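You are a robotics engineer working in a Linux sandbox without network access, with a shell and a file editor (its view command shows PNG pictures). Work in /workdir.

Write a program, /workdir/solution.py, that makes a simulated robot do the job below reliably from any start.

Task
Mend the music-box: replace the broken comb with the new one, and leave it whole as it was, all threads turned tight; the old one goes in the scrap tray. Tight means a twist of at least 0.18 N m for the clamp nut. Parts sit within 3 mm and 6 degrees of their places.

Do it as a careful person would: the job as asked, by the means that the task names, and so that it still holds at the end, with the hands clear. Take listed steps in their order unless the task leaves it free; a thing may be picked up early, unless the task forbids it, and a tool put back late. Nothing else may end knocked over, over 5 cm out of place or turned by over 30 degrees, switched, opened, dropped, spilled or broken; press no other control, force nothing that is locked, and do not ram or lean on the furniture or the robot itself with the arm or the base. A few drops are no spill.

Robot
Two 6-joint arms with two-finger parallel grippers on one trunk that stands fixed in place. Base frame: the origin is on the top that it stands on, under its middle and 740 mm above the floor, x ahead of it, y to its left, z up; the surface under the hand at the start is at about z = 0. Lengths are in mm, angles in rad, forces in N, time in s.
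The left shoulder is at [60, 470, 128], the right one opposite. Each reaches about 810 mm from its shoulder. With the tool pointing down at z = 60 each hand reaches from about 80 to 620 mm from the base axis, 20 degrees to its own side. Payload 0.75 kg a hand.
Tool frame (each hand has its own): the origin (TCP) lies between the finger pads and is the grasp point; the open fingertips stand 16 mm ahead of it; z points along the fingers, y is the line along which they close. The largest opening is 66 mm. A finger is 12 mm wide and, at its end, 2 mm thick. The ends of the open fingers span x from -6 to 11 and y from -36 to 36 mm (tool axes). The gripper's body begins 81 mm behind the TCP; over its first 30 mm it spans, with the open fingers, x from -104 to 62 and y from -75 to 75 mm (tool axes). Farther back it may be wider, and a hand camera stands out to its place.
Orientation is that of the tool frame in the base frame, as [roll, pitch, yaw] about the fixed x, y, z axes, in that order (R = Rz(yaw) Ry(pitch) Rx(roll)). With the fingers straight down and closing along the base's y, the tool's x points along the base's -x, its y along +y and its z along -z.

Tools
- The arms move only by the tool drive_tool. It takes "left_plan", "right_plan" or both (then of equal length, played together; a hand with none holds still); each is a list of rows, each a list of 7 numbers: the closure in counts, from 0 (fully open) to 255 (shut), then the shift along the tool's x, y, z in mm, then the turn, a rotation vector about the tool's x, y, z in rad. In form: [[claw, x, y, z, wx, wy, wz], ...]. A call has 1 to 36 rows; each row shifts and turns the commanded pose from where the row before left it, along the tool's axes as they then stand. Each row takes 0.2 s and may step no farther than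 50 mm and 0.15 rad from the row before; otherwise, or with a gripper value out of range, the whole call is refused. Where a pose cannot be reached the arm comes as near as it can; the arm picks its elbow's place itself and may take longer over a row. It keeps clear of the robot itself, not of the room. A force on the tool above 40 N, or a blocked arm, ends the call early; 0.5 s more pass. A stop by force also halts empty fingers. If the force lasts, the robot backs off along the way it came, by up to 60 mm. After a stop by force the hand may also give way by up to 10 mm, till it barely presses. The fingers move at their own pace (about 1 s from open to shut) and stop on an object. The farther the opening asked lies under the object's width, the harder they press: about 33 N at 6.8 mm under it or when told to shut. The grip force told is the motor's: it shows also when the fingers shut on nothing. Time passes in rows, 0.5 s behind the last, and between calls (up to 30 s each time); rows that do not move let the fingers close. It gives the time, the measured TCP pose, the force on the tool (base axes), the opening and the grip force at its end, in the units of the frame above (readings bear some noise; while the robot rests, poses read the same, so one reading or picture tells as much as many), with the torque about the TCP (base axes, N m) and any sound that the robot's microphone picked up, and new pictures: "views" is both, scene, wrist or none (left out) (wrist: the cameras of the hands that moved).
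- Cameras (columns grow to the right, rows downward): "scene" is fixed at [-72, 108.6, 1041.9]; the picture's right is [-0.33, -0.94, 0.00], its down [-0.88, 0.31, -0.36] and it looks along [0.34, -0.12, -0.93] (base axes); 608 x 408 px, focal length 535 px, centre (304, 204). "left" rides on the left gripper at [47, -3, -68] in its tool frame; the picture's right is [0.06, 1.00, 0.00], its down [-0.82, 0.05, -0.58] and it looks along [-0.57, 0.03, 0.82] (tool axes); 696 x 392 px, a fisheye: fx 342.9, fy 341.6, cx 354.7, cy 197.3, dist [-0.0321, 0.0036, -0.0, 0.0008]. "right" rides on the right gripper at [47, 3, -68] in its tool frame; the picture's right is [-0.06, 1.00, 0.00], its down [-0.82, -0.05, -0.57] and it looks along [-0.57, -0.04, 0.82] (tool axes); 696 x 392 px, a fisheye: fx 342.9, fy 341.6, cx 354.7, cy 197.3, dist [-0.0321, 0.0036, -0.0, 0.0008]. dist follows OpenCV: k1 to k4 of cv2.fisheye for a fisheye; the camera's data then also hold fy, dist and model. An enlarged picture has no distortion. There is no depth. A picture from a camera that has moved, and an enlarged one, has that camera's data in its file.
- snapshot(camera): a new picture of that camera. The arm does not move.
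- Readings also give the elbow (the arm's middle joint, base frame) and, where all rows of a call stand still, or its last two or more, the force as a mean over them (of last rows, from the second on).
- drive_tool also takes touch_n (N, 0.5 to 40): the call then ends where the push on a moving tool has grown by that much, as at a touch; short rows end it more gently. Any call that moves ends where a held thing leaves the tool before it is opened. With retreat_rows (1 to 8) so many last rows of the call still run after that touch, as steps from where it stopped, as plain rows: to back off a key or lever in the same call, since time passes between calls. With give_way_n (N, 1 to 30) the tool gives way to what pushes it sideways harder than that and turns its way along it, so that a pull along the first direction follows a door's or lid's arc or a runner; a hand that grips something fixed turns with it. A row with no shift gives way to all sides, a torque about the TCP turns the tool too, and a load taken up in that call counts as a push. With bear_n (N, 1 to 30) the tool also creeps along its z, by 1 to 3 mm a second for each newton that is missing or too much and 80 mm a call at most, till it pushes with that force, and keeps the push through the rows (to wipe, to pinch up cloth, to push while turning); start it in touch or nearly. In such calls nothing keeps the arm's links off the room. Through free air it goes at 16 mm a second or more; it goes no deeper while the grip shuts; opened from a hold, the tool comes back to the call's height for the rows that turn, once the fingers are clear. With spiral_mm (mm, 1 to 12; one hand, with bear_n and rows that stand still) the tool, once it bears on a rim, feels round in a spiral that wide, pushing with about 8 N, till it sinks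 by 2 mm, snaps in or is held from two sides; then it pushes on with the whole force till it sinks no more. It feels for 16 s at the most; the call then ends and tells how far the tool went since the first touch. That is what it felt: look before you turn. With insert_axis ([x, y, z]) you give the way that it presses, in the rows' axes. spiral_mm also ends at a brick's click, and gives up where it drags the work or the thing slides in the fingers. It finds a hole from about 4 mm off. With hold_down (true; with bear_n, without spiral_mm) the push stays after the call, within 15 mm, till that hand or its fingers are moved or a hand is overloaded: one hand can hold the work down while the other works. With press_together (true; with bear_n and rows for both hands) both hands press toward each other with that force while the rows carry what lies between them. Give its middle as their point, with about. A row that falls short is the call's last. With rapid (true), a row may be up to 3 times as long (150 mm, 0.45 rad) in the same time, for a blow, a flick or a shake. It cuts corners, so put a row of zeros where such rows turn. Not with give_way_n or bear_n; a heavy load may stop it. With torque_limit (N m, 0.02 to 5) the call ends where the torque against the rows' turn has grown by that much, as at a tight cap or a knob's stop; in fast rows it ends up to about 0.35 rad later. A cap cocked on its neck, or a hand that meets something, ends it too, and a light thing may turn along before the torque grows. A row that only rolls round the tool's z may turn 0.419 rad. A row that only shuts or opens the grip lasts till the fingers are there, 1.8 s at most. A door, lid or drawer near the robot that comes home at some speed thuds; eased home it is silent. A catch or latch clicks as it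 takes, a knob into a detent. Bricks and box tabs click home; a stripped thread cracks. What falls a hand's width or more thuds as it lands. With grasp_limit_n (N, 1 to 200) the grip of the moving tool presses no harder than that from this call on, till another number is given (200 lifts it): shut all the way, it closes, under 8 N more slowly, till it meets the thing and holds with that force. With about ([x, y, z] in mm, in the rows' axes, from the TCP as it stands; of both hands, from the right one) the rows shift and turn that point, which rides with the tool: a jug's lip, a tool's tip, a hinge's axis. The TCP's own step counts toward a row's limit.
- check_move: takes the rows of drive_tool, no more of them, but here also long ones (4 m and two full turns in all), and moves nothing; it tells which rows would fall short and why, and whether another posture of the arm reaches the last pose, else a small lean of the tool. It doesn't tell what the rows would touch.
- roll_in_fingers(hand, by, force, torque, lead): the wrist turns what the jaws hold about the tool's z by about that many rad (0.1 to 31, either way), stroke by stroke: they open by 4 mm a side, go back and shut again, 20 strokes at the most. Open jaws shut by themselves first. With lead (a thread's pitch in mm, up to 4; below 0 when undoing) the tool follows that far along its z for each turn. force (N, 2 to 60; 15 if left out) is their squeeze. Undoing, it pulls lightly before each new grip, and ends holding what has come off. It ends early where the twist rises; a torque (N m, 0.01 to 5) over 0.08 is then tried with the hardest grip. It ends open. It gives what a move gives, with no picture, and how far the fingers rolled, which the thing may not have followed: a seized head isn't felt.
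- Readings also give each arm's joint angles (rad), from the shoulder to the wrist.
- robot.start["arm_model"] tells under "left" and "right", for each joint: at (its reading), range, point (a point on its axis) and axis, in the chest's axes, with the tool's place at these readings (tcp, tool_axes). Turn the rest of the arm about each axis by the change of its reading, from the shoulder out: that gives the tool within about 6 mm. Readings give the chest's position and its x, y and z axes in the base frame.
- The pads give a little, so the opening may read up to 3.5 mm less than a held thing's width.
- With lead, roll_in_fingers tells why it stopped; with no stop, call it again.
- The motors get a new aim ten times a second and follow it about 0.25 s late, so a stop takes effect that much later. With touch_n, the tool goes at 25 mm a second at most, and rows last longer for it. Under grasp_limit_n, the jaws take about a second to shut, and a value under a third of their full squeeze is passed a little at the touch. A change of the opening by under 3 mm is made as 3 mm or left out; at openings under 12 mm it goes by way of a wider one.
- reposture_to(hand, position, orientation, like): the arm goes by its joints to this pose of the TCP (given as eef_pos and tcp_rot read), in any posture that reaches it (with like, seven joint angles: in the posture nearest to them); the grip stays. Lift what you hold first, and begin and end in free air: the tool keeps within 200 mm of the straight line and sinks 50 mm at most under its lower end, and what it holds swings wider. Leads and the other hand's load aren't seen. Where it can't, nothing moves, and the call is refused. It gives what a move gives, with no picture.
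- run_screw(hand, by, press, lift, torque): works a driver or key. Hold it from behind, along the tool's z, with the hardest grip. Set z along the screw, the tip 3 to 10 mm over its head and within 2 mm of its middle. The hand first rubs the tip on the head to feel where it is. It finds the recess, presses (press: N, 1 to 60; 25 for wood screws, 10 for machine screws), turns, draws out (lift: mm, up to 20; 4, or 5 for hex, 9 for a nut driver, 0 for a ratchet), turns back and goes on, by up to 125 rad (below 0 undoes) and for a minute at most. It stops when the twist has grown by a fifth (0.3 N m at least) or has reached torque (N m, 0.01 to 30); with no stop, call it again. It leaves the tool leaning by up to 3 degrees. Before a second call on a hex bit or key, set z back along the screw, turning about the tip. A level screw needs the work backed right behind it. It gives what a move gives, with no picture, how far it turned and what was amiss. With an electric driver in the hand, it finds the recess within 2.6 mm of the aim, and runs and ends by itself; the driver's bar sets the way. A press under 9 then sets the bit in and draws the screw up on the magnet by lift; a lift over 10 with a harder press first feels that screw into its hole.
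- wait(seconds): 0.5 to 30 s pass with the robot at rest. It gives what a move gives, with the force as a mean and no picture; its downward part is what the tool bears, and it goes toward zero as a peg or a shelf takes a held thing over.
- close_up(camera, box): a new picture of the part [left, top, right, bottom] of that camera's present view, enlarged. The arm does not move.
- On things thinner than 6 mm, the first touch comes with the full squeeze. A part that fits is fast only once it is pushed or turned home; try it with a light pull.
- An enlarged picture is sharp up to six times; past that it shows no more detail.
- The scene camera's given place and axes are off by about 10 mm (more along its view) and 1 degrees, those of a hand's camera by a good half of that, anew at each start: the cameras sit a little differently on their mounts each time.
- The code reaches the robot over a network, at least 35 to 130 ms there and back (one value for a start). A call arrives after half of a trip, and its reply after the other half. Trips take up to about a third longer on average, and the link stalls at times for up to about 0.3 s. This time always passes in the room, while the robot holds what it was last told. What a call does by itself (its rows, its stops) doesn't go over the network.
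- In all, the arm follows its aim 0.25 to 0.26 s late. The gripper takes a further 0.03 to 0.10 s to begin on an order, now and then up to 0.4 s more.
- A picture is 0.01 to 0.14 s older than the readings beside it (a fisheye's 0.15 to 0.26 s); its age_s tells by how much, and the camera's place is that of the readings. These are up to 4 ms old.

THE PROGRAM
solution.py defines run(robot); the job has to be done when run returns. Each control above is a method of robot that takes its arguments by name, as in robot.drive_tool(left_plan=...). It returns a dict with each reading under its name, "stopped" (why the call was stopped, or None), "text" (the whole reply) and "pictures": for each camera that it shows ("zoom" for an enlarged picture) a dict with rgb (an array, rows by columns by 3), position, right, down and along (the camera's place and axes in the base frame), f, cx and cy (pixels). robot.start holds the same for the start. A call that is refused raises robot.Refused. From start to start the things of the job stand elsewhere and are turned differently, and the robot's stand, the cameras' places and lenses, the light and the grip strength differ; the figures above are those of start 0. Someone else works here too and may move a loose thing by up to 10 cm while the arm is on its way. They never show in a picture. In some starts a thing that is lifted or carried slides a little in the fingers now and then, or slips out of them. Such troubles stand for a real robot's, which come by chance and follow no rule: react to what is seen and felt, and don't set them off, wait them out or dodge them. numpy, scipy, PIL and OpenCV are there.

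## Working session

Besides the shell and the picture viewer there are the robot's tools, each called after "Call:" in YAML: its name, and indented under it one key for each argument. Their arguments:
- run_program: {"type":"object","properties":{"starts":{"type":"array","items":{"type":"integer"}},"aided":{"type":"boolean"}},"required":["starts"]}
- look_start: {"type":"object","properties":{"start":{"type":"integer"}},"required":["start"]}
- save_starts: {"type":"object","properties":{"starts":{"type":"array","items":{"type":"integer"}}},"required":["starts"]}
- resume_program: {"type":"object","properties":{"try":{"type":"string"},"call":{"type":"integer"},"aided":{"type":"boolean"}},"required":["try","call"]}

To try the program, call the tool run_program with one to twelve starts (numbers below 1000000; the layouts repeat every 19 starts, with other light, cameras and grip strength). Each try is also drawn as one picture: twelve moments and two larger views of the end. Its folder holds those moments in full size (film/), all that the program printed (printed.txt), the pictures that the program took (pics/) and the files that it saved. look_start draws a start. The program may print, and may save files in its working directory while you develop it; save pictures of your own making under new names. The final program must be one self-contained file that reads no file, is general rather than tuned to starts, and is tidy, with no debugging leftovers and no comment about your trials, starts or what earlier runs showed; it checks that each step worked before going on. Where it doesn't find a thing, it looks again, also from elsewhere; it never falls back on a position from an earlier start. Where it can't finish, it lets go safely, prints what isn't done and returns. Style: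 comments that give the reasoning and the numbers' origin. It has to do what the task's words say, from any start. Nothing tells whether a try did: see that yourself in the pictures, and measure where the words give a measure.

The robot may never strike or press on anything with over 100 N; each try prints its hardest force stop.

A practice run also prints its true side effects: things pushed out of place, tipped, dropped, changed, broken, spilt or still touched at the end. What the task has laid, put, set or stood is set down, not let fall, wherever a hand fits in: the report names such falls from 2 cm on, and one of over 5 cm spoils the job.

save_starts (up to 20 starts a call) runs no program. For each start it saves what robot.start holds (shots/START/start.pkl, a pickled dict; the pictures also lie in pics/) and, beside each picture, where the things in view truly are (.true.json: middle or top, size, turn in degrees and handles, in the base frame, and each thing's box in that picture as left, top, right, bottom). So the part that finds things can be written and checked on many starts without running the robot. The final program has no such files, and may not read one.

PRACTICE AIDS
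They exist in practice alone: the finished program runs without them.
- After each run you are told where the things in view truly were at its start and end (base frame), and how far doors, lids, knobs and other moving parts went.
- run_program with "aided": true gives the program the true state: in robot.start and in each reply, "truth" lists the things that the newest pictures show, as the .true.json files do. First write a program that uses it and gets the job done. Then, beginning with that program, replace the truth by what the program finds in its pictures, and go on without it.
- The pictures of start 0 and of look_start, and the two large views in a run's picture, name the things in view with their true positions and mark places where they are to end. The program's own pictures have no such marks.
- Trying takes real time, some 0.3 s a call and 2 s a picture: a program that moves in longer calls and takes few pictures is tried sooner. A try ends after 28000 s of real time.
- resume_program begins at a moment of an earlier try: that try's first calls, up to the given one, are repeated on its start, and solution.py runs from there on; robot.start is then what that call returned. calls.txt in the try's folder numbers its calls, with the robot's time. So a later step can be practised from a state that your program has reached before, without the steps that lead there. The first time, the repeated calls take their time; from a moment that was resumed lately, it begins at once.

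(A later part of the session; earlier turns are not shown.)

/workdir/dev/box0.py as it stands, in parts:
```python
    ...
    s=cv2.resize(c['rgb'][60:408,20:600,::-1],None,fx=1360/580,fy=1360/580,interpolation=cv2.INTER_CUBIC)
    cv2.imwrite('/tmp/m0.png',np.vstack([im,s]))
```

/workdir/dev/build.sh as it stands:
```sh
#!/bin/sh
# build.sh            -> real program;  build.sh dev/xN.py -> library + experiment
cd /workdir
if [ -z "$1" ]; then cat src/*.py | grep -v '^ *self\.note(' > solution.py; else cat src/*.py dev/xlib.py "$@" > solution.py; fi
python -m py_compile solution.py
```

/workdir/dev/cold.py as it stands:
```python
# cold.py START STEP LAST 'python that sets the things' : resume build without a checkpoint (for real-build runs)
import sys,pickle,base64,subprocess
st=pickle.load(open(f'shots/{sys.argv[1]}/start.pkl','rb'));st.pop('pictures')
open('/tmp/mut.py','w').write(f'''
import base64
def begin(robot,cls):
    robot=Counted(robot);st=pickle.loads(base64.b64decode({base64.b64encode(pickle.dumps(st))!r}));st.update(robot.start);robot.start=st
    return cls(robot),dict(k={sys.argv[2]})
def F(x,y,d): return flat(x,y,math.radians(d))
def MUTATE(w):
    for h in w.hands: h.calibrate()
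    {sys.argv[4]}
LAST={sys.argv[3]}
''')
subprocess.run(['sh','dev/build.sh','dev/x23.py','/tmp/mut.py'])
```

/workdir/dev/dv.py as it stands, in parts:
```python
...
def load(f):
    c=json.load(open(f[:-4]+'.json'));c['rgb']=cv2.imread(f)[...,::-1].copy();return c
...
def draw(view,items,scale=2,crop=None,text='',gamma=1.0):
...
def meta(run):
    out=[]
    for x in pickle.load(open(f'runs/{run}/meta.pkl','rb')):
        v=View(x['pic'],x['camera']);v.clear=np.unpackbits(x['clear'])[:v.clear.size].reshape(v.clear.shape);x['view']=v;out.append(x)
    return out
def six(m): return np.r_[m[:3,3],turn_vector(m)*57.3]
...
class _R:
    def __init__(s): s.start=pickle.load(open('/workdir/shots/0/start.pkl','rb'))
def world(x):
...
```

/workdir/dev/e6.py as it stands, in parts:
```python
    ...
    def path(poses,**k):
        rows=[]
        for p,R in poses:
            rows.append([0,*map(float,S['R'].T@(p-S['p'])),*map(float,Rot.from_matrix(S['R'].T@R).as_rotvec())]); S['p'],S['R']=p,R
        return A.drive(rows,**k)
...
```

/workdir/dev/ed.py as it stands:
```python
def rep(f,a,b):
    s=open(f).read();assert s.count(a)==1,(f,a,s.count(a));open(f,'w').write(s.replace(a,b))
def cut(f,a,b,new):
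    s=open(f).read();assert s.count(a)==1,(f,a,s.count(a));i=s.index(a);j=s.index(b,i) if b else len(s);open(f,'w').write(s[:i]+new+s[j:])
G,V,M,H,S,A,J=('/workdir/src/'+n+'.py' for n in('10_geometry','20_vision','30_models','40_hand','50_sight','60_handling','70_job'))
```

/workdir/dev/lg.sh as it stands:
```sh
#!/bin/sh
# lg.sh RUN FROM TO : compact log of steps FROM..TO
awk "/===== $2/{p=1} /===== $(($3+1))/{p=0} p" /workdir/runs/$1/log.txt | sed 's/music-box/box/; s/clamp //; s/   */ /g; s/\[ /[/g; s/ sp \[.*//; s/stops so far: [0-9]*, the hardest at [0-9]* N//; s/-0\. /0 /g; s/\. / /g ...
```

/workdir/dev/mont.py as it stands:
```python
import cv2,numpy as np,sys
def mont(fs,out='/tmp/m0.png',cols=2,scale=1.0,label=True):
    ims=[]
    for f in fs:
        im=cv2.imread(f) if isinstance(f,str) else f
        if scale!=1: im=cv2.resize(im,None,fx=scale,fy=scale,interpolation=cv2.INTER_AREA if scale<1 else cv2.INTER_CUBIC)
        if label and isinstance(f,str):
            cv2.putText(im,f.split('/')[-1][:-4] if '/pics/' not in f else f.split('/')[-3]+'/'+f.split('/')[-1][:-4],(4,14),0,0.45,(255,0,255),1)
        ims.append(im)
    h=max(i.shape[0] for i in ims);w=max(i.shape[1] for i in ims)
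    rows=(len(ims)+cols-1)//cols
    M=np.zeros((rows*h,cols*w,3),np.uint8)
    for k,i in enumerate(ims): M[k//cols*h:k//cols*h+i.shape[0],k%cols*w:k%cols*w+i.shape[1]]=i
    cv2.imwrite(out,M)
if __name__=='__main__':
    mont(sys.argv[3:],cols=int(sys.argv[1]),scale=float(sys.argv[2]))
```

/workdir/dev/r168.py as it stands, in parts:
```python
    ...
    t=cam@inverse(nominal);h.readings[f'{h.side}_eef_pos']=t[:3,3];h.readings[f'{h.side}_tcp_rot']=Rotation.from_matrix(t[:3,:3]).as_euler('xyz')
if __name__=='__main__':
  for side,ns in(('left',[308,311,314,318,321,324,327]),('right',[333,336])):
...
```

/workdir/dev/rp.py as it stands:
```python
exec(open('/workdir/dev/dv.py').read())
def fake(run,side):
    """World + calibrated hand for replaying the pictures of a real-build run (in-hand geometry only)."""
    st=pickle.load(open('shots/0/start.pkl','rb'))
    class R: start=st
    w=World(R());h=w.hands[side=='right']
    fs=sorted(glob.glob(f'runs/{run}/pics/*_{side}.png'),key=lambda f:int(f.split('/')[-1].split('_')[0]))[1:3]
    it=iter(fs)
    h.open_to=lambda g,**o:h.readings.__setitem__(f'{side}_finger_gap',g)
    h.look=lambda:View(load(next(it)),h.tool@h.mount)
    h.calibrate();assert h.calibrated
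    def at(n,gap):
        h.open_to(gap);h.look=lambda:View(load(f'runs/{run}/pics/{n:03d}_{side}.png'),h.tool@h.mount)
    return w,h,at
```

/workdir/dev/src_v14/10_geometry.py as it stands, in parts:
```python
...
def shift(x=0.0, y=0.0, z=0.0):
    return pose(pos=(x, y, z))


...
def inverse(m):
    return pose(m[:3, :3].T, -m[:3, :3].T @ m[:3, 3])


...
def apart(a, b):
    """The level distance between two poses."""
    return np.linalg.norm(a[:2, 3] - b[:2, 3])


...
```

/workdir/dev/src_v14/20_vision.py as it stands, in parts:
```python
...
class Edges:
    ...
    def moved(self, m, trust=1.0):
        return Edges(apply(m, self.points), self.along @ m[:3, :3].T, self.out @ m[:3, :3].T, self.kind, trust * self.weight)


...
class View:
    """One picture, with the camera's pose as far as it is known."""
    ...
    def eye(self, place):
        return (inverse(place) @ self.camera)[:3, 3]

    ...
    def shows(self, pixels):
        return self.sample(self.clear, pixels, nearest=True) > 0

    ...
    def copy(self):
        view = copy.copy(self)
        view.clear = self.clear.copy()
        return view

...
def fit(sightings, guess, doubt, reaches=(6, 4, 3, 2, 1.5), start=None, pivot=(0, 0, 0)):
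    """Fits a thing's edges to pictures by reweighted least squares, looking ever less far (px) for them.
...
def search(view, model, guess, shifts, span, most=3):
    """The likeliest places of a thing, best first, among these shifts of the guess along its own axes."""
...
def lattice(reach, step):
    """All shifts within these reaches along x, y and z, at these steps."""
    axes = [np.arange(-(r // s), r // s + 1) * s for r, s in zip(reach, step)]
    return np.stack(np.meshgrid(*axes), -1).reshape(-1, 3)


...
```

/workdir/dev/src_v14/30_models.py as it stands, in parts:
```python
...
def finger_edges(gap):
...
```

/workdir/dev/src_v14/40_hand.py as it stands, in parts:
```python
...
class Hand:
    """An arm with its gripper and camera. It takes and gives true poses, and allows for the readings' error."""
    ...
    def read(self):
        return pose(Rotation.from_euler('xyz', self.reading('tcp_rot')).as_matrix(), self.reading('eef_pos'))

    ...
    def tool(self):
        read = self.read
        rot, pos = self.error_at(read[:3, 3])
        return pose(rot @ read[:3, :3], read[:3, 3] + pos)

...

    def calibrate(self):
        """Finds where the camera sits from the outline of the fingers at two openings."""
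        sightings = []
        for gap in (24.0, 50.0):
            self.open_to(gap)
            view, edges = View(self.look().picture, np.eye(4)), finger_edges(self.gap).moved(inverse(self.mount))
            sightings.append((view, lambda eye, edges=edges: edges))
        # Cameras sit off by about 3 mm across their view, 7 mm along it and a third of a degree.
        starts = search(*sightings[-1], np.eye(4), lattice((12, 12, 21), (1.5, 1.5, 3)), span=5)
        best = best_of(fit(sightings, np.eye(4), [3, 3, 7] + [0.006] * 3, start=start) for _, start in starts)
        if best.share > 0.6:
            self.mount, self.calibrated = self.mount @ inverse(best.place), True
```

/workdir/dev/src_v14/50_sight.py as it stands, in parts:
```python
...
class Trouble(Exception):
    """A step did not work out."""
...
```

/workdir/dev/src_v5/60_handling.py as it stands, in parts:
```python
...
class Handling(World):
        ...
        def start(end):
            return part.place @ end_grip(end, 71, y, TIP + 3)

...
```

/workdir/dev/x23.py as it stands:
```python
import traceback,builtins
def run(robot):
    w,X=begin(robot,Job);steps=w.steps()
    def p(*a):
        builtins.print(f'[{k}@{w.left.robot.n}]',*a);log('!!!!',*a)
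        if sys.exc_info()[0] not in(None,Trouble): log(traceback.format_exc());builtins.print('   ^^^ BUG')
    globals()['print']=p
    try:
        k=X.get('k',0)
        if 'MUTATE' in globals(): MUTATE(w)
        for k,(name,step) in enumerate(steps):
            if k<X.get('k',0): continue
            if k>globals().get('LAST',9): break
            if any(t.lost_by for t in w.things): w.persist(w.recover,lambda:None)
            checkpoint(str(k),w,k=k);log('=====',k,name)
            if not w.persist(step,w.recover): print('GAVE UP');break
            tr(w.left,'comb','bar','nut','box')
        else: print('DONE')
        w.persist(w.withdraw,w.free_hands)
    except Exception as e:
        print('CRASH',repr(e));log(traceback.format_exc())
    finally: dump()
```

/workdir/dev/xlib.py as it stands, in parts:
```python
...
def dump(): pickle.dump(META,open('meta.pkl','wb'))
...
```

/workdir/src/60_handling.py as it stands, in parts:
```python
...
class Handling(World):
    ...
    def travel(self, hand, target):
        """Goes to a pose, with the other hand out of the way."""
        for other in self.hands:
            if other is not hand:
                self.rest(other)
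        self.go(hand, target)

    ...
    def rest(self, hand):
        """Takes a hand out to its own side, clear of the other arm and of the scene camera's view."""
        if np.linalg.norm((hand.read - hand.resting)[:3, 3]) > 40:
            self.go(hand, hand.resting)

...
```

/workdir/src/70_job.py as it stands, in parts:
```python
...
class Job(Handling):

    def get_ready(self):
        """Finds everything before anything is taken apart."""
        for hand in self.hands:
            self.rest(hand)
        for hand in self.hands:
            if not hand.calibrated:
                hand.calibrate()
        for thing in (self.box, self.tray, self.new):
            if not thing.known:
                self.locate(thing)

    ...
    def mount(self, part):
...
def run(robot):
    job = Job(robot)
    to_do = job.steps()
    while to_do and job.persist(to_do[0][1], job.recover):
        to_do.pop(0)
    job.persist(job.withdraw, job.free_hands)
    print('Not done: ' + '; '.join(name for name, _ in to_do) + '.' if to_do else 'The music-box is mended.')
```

```bash
cd /workdir && cat > dev/cal.py <<'E'
exec(open('/workdir/dev/dv.py').read())
st=pickle.load(open('shots/0/start.pkl','rb'))
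def cal(run,side,show=False):
    h=Hand(None,side,dict(st));nom=h.mount.copy()
    fs=sorted(glob.glob(f'{run}/pics/*_{side}.png'),key=lambda f:int(f.split('/')[-1].split('_')[0]))[1:3]
    it=itertools.cycle(fs);h.open_to=lambda g,**o:h.readings.__setitem__(f'{side}_finger_gap',g)
    h.look=lambda:View(load(next(it)),h.tool@h.mount)
    got=[];global best_of;old=best_of
    def bo(f): f=list(f);got.append(old(f));return got[-1]
    best_of=bo
    try: h.calibrate()
    except Exception as e: print(repr(e))
    best_of=old
    ims=[draw(View(load(f),np.eye(4)),[(lambda e,g=g:finger_edges(g).moved(inverse(nom)),got[-1].place)],1) for f,g in zip(fs,(24,50))] if show else None
    return h.calibrated,got[-1].share,six(inverse(got[-1].place)),ims
if __name__=='__main__':
    if len(sys.argv)>1:
        r=cal(*sys.argv[1:3],True);print(r[:3]);cv2.imwrite('/tmp/m0.png',np.hstack(r[3]))
    else:
        R=[(run[5:],s,*cal(run,s)[:3]) for run in sorted(glob.glob('runs/0[5-9]*_start*')) if run[5:8] in('058','059','065','072','078','085','092') and os.path.exists(run+'/pics') for s in('left','right')]
        pickle.dump(R,open('/tmp/cal.pkl','wb'));X=np.array([r[4] for r in R]);print(len(R),'sd',X.std(0),'\nmax',np.abs(X).max(0),'share',np.percentile([r[3] for r in R],[0,2,10,50]))
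        for r in R:
            if r[3]<.85 or np.abs(r[4][:3]/[8,8,16]).max()>1: print(r[0],r[1],r[2],round(r[3],2),r[4])
E
sed -i '1i import os' dev/cal.py; python dev/cal.py runs/092_start187 right; python dev/cal.py
```

```text
(False, np.float64(0.48026315789473684), array([11.51, -1.04, 15.39, -0.08,  0.47, -0.72]))
164 sd [3.19 3.46 7.46 0.28 0.25 0.34] 
max [11.51  7.75 18.1   1.02  0.95  0.86] share [0.48 0.67 0.69 0.99]
058_start102 left True 0.69 [-2.86  3.11 -3.3  -0.28 -0.01 -0.72]
058_start103 left True 0.7 [ -0.56   0.51 -10.23  -0.1    0.22   0.2 ]
058_start107 left True 0.72 [ 3.87  0.26 -6.96 -0.23  0.26 -0.71]
058_start108 left True 0.68 [-2.9  -2.22 -0.08 -0.11  0.04  0.04]
059_start110 right True 0.7 [ 0.03  5.7  -7.41  0.51 -0.02  0.2 ]
059_start111 right True 0.68 [-0.22  2.74  4.87 -0.51  0.03 -0.15]
059_start112 right True 0.68 [-2.84  1.12  5.1   0.82 -0.2   0.19]
059_start114 right True 0.7 [ 0.14  1.2  -7.26 -0.73  0.05  0.23]
059_start128 left True 0.69 [ 2.9  -0.19  2.98  0.22  0.13 -0.58]
065_start133 right True 0.69 [ 2.61  1.56  6.52  0.31 -0.02  0.41]
065_start134 right True 1.0 [-8.21  0.52  7.81  0.32 -0.43 -0.  ]
065_start137 right True 0.68 [-1.3   0.55  0.62  0.26 -0.11 -0.27]
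065_start139 right True 0.68 [-3.92 -1.82  1.96  0.25 -0.3   0.08]
065_start140 left True 0.68 [-2.21 -3.95 -6.38  0.16  0.09  0.04]
065_start141 left True 0.68 [-1.82  7.25  9.83  0.16  0.3   0.61]
065_start141 right True 0.62 [ 1.33 -4.17 12.02  0.42 -0.1   0.02]
072_start146 left True 0.71 [ 2.62 -0.19  7.52 -0.09  0.41  0.18]
072_start146 right True 0.78 [ 0.35  1.51 -9.94 -0.41 -0.21  0.61]
072_start148 left True 1.0 [ 9.18  1.03  5.45 -0.45 -0.03 -0.46]
072_start149 left True 0.69 [-1.43  2.42 -6.03  0.02  0.24 -0.61]
072_start152 right True 0.7 [-1.31  5.32 -2.41  0.23 -0.4  -0.06]
078_start154 left True 0.68 [-4.41 -1.15 -2.63  0.07 -0.04 -0.05]
078_start154 right True 0.71 [  3.91   1.18 -15.03   0.14  -0.01  -0.12]
078_start157 left True 0.7 [ 4.67 -6.12  1.22 -0.2   0.17 -0.34]
078_start158 right True 0.67 [ 1.03  5.84  6.1  -0.03 -0.14  0.17]
078_start159 left True 1.0 [ 5.23 -0.13 18.1   0.05  0.27  0.25]
078_start160 left True 0.72 [ 2.47  3.16 -5.28  0.41  0.1   0.32]
078_start160 right True 0.68 [ 3.49 -0.14  7.98  0.09 -0.1   0.54]
078_start161 right True 0.7 [-0.64 -4.3  -4.23  0.15 -0.1   0.32]
085_start168 left True 0.69 [-7.21 -0.16  7.39  0.11  0.12  0.15]
085_start168 right True 0.64 [ 6.59  4.43  7.9   0.09 -0.06  0.26]
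085_start169 left True 0.69 [ 0.89  0.23 -4.89 -0.   -0.02  0.01]
085_start171 left True 0.68 [ 0.19  2.82  6.52 -0.04  0.26  0.03]
085_start171 right True 0.7 [ 4.62 -1.85 -0.98 -0.35 -0.05  0.08]
085_start172 left True 0.68 [-1.89  4.66 -1.82 -0.08  0.1  -0.19]
085_start173 right True 0.7 [-0.03 -0.54 -9.54 -0.14 -0.03 -0.51]
085_start178 left True 0.71 [-6.95 -1.37 12.18  0.26  0.19 -0.12]
092_start182 left True 0.72 [ 1.11 -0.02 -6.73 -0.46  0.19  0.11]
092_start182 right True 0.69 [  2.17   3.78 -13.62  -0.12  -0.19  -0.07]
092_start185 left True 0.68 [ 2.03 -3.15 -2.98 -0.17  0.23 -0.04]
092_start185 right True 0.68 [-2.73 -3.9  -2.62  0.22 -0.16  0.08]
092_start187 right False 0.48 [11.51 -1.04 15.39 -0.08  0.47 -0.72]
092_start188 left True 0.78 [  4.04   1.02 -15.05  -0.08   0.01  -0.59]
```

View /tmp/m0.png

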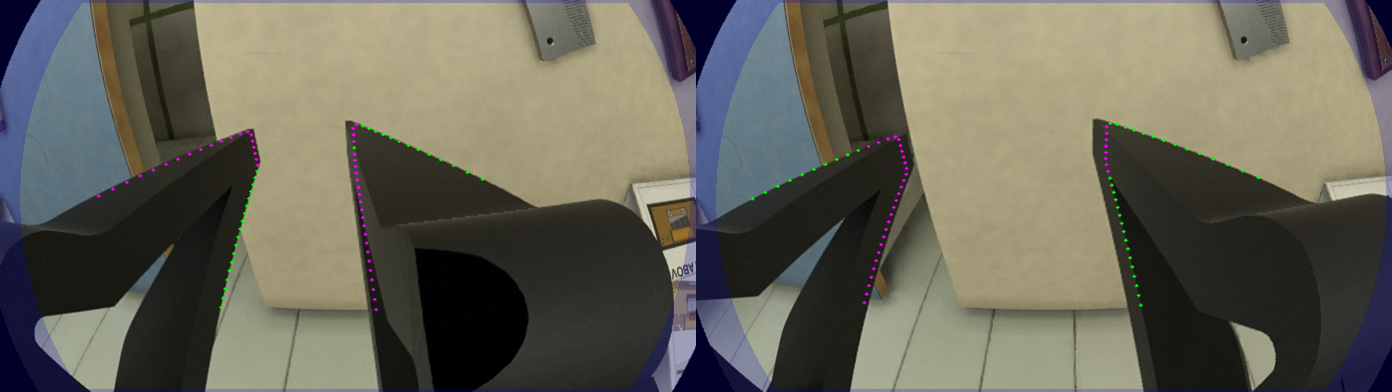

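```bash
cd /workdir && cat > dev/cal2.py <<'E'
exec(open('dev/cal.py').read().split("if __name__")[0])
C={}
for run in sorted(glob.glob('runs/0[2-9]*_start*/meta.pkl')):
    if run[5:8] not in('039','055','058','059','061','068'): continue
    M=pickle.load(open(run,'rb'))
    for s in('left','right'):
        L=[x for x in M[:5] if x['side']==s][:3]
        if len(L)>=2 and 20<L[0]['gap']<30: C[run[5:-9],s]=[(x['pic'],x['gap']) for x in L[:2]]
    del M
pickle.dump(C,open('dev/cal.pkl','wb'))
print(len(C),np.percentile([[a[1],b[1]] for a,b in C.values()],[0,10,50,90,100],axis=0).T)
for k in(('058_start102','left'),('058_start103','left'),('059_start110','right'),('058_start100','left')): print(k,[g for _,g in C[k]])
E
python dev/cal2.py; python dev/cal.py runs/092_start185 left
```

```text
112 [[23.5 23.7 24.2 24.5 24.7]
 [49.3 49.5 49.8 50.4 50.6]]
('058_start102', 'left') [24.6, 49.5]
('058_start103', 'left') [24.6, 49.5]
('059_start110', 'right') [24.6, 49.5]
('058_start100', 'left') [23.7, 49.8]
(True, np.float64(0.6776315789473685), array([ 2.03, -3.15, -2.98, -0.17,  0.23, -0.04]))
```

View /tmp/m0.png

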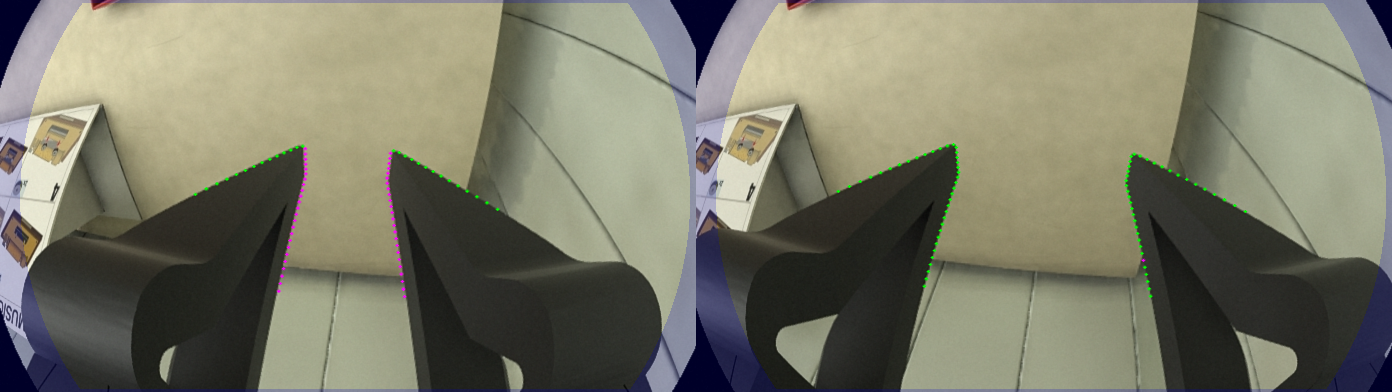

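```bash
cd /workdir && cat > dev/cal3.py <<'E'
exec(open('dev/cal.py').read().split("if __name__")[0])
import time
C=pickle.load(open('dev/cal.pkl','rb'))
P='runs/092_start187/pics/'
for g in((24,50),(24.6,49.5),(23.6,50.4)): C[f'187 {g}','right']=list(zip([load(P+'013_right.png'),load(P+'016_right.png')],g))
def sights(k):
    h=Hand(None,k[1],dict(st))
    return [(View(p,np.eye(4)),lambda e,E=finger_edges(g).moved(inverse(h.mount)):E) for p,g in C[k]]
D=[3,3,7]+[.006]*3
def old(S): return best_of(fit(S,np.eye(4),D,start=s) for _,s in search(*S[-1],np.eye(4),lattice((12,12,21),(1.5,1.5,3)),span=5))
def new(S):
    starts=[s for x in S for _,s in search(*x,np.eye(4),lattice((18,18,30),(1.5,1.5,3)),span=5)]
    return best_of(fit(S,np.eye(4),D,first+(6,4,3,2,1.5),s) for s in starts for first in((),(16,12,8)))
R=[];t=time.time()
for k in C:
    S=sights(k);a,b=old(S),new(S);R.append((a.share,b.share,np.linalg.norm((a.place-b.place)[:3,3])))
    if a.share<.88 or R[-1][2]>.5: print(k,np.round(R[-1],2),six(inverse(a.place)),six(inverse(b.place)))
print(np.percentile(R,[0,5,50,100],axis=0).T,(time.time()-t)/len(C))
E
python dev/cal3.py
```

```text
('187 (24, 50)', 'right') [0.48 0.96 9.65] [11.51 -1.04 15.39 -0.08  0.47 -0.72] [14.19  1.77  6.67 -0.08 -0.03 -0.28]
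('187 (24.6, 49.5)', 'right') [0.45 0.71 7.15] [10.8  -0.45 13.62 -0.01  0.61 -0.99] [13.71  1.65  7.52  0.03  0.19 -0.25]
('187 (23.6, 50.4)', 'right') [0.47 0.67 7.41] [11.32 -0.11 12.04  0.01  0.42 -0.89] [14.11  2.16  5.61 -0.01  0.1  -0.3 ]
[[0.45 0.97 1.   1.  ]
 [0.67 0.97 1.   1.  ]
 [0.   0.   0.   9.65]] 0.4342421801193901
```

```bash
cd /workdir && python - <<'E'
exec(open('dev/ed.py').read())
rep(H,'''    def calibrate(self):
        """Finds where the camera sits from the outline of the fingers at two openings."""
''','''    def calibrate(self, needed):
        """Finds where the camera sits from the outline of the fingers at two openings, if that share of it shows."""
''')
rep(H,'''        # Cameras sit off by about 3 mm across their view, 7 mm along it and a third of a degree.
        starts = search(*sightings[-1], np.eye(4), lattice((12, 12, 21), (1.5, 1.5, 3)), span=5)
        best = best_of(fit(sightings, np.eye(4), [3, 3, 7] + [0.006] * 3, start=start) for _, start in starts)
        if best.share > 0.6:
''','''        # Cameras sit off by about 3 mm across their view, 7 mm along it and a third of a degree; some by far more.
        shifts = lattice((24, 24, 36), (1.5, 1.5, 3))
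        starts = [start for sighting in sightings for _, start in search(*sighting, np.eye(4), shifts, span=5)]
        best = best_of(fit(sightings, np.eye(4), [3, 3, 7] + [0.006] * 3, first + (6, 4, 3, 2, 1.5), start)
                       for start in starts for first in ((), (16, 12, 8)))
        if best.share > needed:
''')
rep(J,'''    def get_ready(self):
        """Finds everything before anything is taken apart."""
        for hand in self.hands:
            self.rest(hand)
        for hand in self.hands:
            if not hand.calibrated:
                hand.calibrate()
''','''    def calibrate(self, hand):
        """A right fit finds over 95 % of the fingers' outline, a wrong one under half. Against the dark beyond the
        table's edge less of it may show, so the hand then tries again farther in."""
        for needed, inward in ((0.85, 100), (0.75, 200), (0.6, 0)):
            hand.calibrate(needed)
            if hand.calibrated:
                return
            self.travel(hand, shift(y=-hand.sign * inward) @ hand.resting)
        raise Trouble(f'the {hand.side} camera does not see its fingers')

    def get_ready(self):
        """Finds everything before anything is taken apart."""
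        for hand in self.hands:
            self.rest(hand)
        for hand in self.hands:
            if not hand.calibrated:
                self.calibrate(hand)
''')
E
sed -i 's/h\.calibrate()/h.calibrate(.6)/' dev/cal.py dev/rp.py dev/cold.py dev/r168c.py
cat > /tmp/c.py <<'E'
exec(open('dev/cal3.py').read().split("R=[];t=")[0])
R=[];t=time.time()
for k in C:
    h=Hand(None,k[1],dict(st));nom=h.mount;it=iter(C[k]);cur=[0]
    def op(g): cur[0]=next(it);h.readings[f'{h.side}_finger_gap']=cur[0][1]
    h.open_to=op;h.look=lambda:View(cur[0][0],np.eye(4));h.calibrate(.85)
    d=np.linalg.norm((inverse(nom)@h.mount-inverse(old(sights(k)).place))[:3,3])
    if not h.calibrated or d>.3: print(k,h.calibrated,six(inverse(nom)@h.mount))
print((time.time()-t)/len(C))
E
python /tmp/c.py
cat > /tmp/mut.py <<'E'
def MUTATE(w):
    """force the first two calibrations of each hand to fail, to exercise the moves"""
    real=Hand.calibrate;n={}
    def c(h,needed):
        n[h.side]=n.get(h.side,0)+1;m=h.mount;real(h,needed);print(h.side,needed,h.calibrated,h.tool[:3,3].round(),six(inverse(m)@h.mount).round(1))
        if n[h.side]<3: h.mount,h.calibrated=m,False
    Hand.calibrate=c
E
sh dev/build.sh dev/x23.py /tmp/mut.py
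```

```text
('187 (24, 50)', 'right') True [14.19  1.77  6.67 -0.08 -0.03 -0.28]
('187 (24.6, 49.5)', 'right') False [0. 0. 0. 0. 0. 0.]
('187 (23.6, 50.4)', 'right') False [0. 0. 0. 0. 0. 0.]
0.7111685939457105
```

Call:
run_program:
  starts: [187]
  aided: true

```text
start 187: the program ran to its end; ended at 1156 s after 789 calls; force stops 0; side effects: none; picture: runs/094_start187/film.png
truly, at the start (base frame, mm): musical box middle [210.0, 0.0, 40.0], turned -58.0 degrees; new comb middle [299.0, -281.0, 5.0], turned 23.0 degrees; clamp bar middle [180.0, -19.0, 56.0], turned -58.0 degrees; clamp nut middle [158.0, 17.0, 67.0], turned -58.0 degrees; clamp nut middle [202.0, -55.0, 67.0], turned -58.0 degrees; broken comb middle [198.0, -8.0, 47.0], turned -58.0 degrees; scrap tray inside top [316.0, 359.0, 4.0], turned -58.0 degrees; scrap tray middle [316.0, 359.0, 13.0], turned -58.0 degrees; leaflet middle [585.0, 105.0, 133.0], turned -85.0 degrees
truly, at the end (base frame, mm): musical box middle [210.0, 1.0, 40.0], turned -58.0 degrees; new comb middle [197.0, -8.0, 47.0], turned -58.0 degrees; clamp bar middle [179.0, -18.0, 56.0], turned -58.0 degrees; clamp nut middle [157.0, 18.0, 67.0], turned 95.0 degrees; clamp nut middle [201.0, -54.0, 67.0], turned -76.0 degrees; broken comb middle [328.0, 355.0, 9.0], turned -58.0 degrees; scrap tray inside top [316.0, 359.0, 4.0], turned -58.0 degrees; scrap tray middle [316.0, 359.0, 13.0], turned -58.0 degrees
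[0@8] left 0.85 True [360. 472. 250.] [ 1.8 -2.3 -1.2 -0.3  0.4  0.4]
[0@15] left 0.75 True [360. 371. 249.] [ 1.9 -2.3 -1.2 -0.3  0.4  0.4]
[0@22] left 0.6 True [360. 269. 248.] [ 1.8 -2.4 -1.2 -0.3  0.4  0.4]
[0@28] right 0.85 True [ 360. -469.  247.] [14.4  1.9  6.3 -0.1 -0.1 -0.3]
[0@36] right 0.75 True [ 357. -374.  252.] [14.4  1.9  6.3 -0.  -0.1 -0.3]
[0@43] right 0.6 True [ 363. -269.  250.] [14.4  1.9  6.4 -0.  -0.1 -0.3]
[4@287] Trouble: the broken comb has slipped out of the left hand.
[8@669] Trouble: the left nut does not catch on its thread.
[8@786] DONE
```

```bash
cd /workdir
sh dev/lg.sh 094_start187 8 8 | grep -vE 'let go|gone|stroke|regrip|pull|drive_tool' | sed 's/ F \[.*//; s/ n=[0-9]*//; s/ t=[0-9]*//; s/left nut//' | awk '/see/{s=$0;next} /holes/{h=$0;next} /held/{e=$0;next} /touch/{print p; print e; print s; print; next} {print} ' | cut -c1-110 | head -60;  sh dev/lg.sh 094_start187 8 8 | grep -B3 -E 'drive_tool.*TOUCH' | grep holes | sed 's/ F \[.*//' | tr '\n' ' '
```

```text
===== 8 tighten the 
 #108 part l  0.80 [-54.2 -0.3 -33.8 0 0 0 ]
 #109 part l  0.82 [-54.2 -0.4 -33.8 0 0 0 ]
 #110 part l  0.88 [-54 -0.3 -33.8 0 0 0 ]
 #111 part l  0.89 [-54 -0.3 -33.8 0 0 0 ]
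 #112 part l  0.89 [-54 -0.4 -33.8 0 0 0 ]
 down  [0.19 0.54 -0.76 -0.37 -0.3 -0.06]

 #120 held l  0.74 [0.2 -0.1 -0.4 -0.1 0.7 0 ] gap 24.0
 #120 see l box 0.84 d [0.2 -0.3 -0.1 0 0 -0.1] tcp [-40.9 -37.3 88.8]
 touch  [1.18 -1.1 7.88]

 #124 held l  0.75 [0.3 -0.1 -0.6 -0.1 0.6 0 ] gap 24.0
 #124 see l box 0.84 d [-0.3 0 -0.2 0 0 -0.1] tcp [-42.2 -35.7 88.8]
 touch  [-0.05 0.54 7.69]

 #130 held l  0.75 [0.6 -0.1 -0.7 0.2 0.8 0 ] gap 24.0
 #130 see l box 0.84 d [-0.1 -0.1 0.2 0 0 0 ] tcp [-44.1 -37.5 88.9]
 touch  [-2.41 -0.72 7.72]

 #135 held l  0.73 [0.5 -0.1 -0.5 -0.1 0.8 0 ] gap 24.0
 #135 see l box 0.84 d [-0.3 0 0 0 0 -0.1] tcp [-42.7 -36.5 88.9]
 touch  [-0.72 -0.11 7.91]

 #139 held l  0.72 [0.6 0 -0.7 0.2 0.7 0 ] gap 24.0
 #139 see l box 0.84 d [-0.1 -0.1 -0.1 0 -0.1 0 ] tcp [-41.7 -36.2 89 ]
 touch  [0.24 0.3 7.78]

 #141 held l  0.72 [0.5 0 -0.6 0.2 0.8 0 ] gap 24.0
 #141 see l box 0.85 d [0 -0.1 0.1 0.1 0 -0.1] tcp [-41.7 -36.2 88.9]
 touch  [0.24 0.26 7.84]
!!!! Trouble: the  does not catch on its thread.
 set down  [-0.65]
 #142 fallen l  | 0.85 p0 [292 115 -0.] h-56 t1 | 0.81 p0 [288 113 8.] h-56 t7 | 0.61 p2 [289 113 13.] h-56 t2
 #143 fallen l  | 0.85 p0 [290 114 1.] h-56 t0 | 0.81 p0 [288 113 4.] h-56 t3 | 0.67 p0 [286 111 9.] h-56 t7
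 down  [-0.18 -1.38 -0.87 0.05 -0.28 -0.12]

 #154 held l  0.73 [0.5 -0.1 -1.6 0 0.8 0 ] gap 24.0
 #154 see l box 0.83 d [-0.2 -0.1 0 -0.1 -0.1 -0.1] tcp [-42.5 -36 87.7]
 touch  [-0.65 0.48 5.57]
 #155 part l  0.66 [-0.1 -0.1 0.2 0 0 0 ]
 #156 part l  0.66 [-0.1 -0.2 0.4 0 0 0 ]
 #157 part l  0.66 [-0.1 -0.1 0.4 0 0 0 ]
 down  [-0.53 -0.8 -0.93 0.3 0.31 -0.05]
!!!! DONE
 holes left nut [0.39 -0.58 12.37]  holes left nut [0.27 -0.63 14.46]  holes left nut [0.43 -0.06 13.4 ]  holes left nut [0.44 -0.44 13.89]  holes left nut [-0.05 -0.06 12.64]  holes left nut [0.02 0.68 10.6 ]  holes left nut [-0.3 0.46 11.72] 
```

```bash
cd /workdir && sh dev/build.sh && python dev/lint.py; wc -l solution.py; ls runs | tail -5
```

```text
unused def __len__
unused def __add__
unused def __getitem__
unused arg has_its_colour view
unused arg has_its_colour place
unused arg width_at grip
unused const YELLOWER
2309 lines; over 130: []
2308 solution.py
092_start186
092_start187
092_start188
092_start189
094_start187
```

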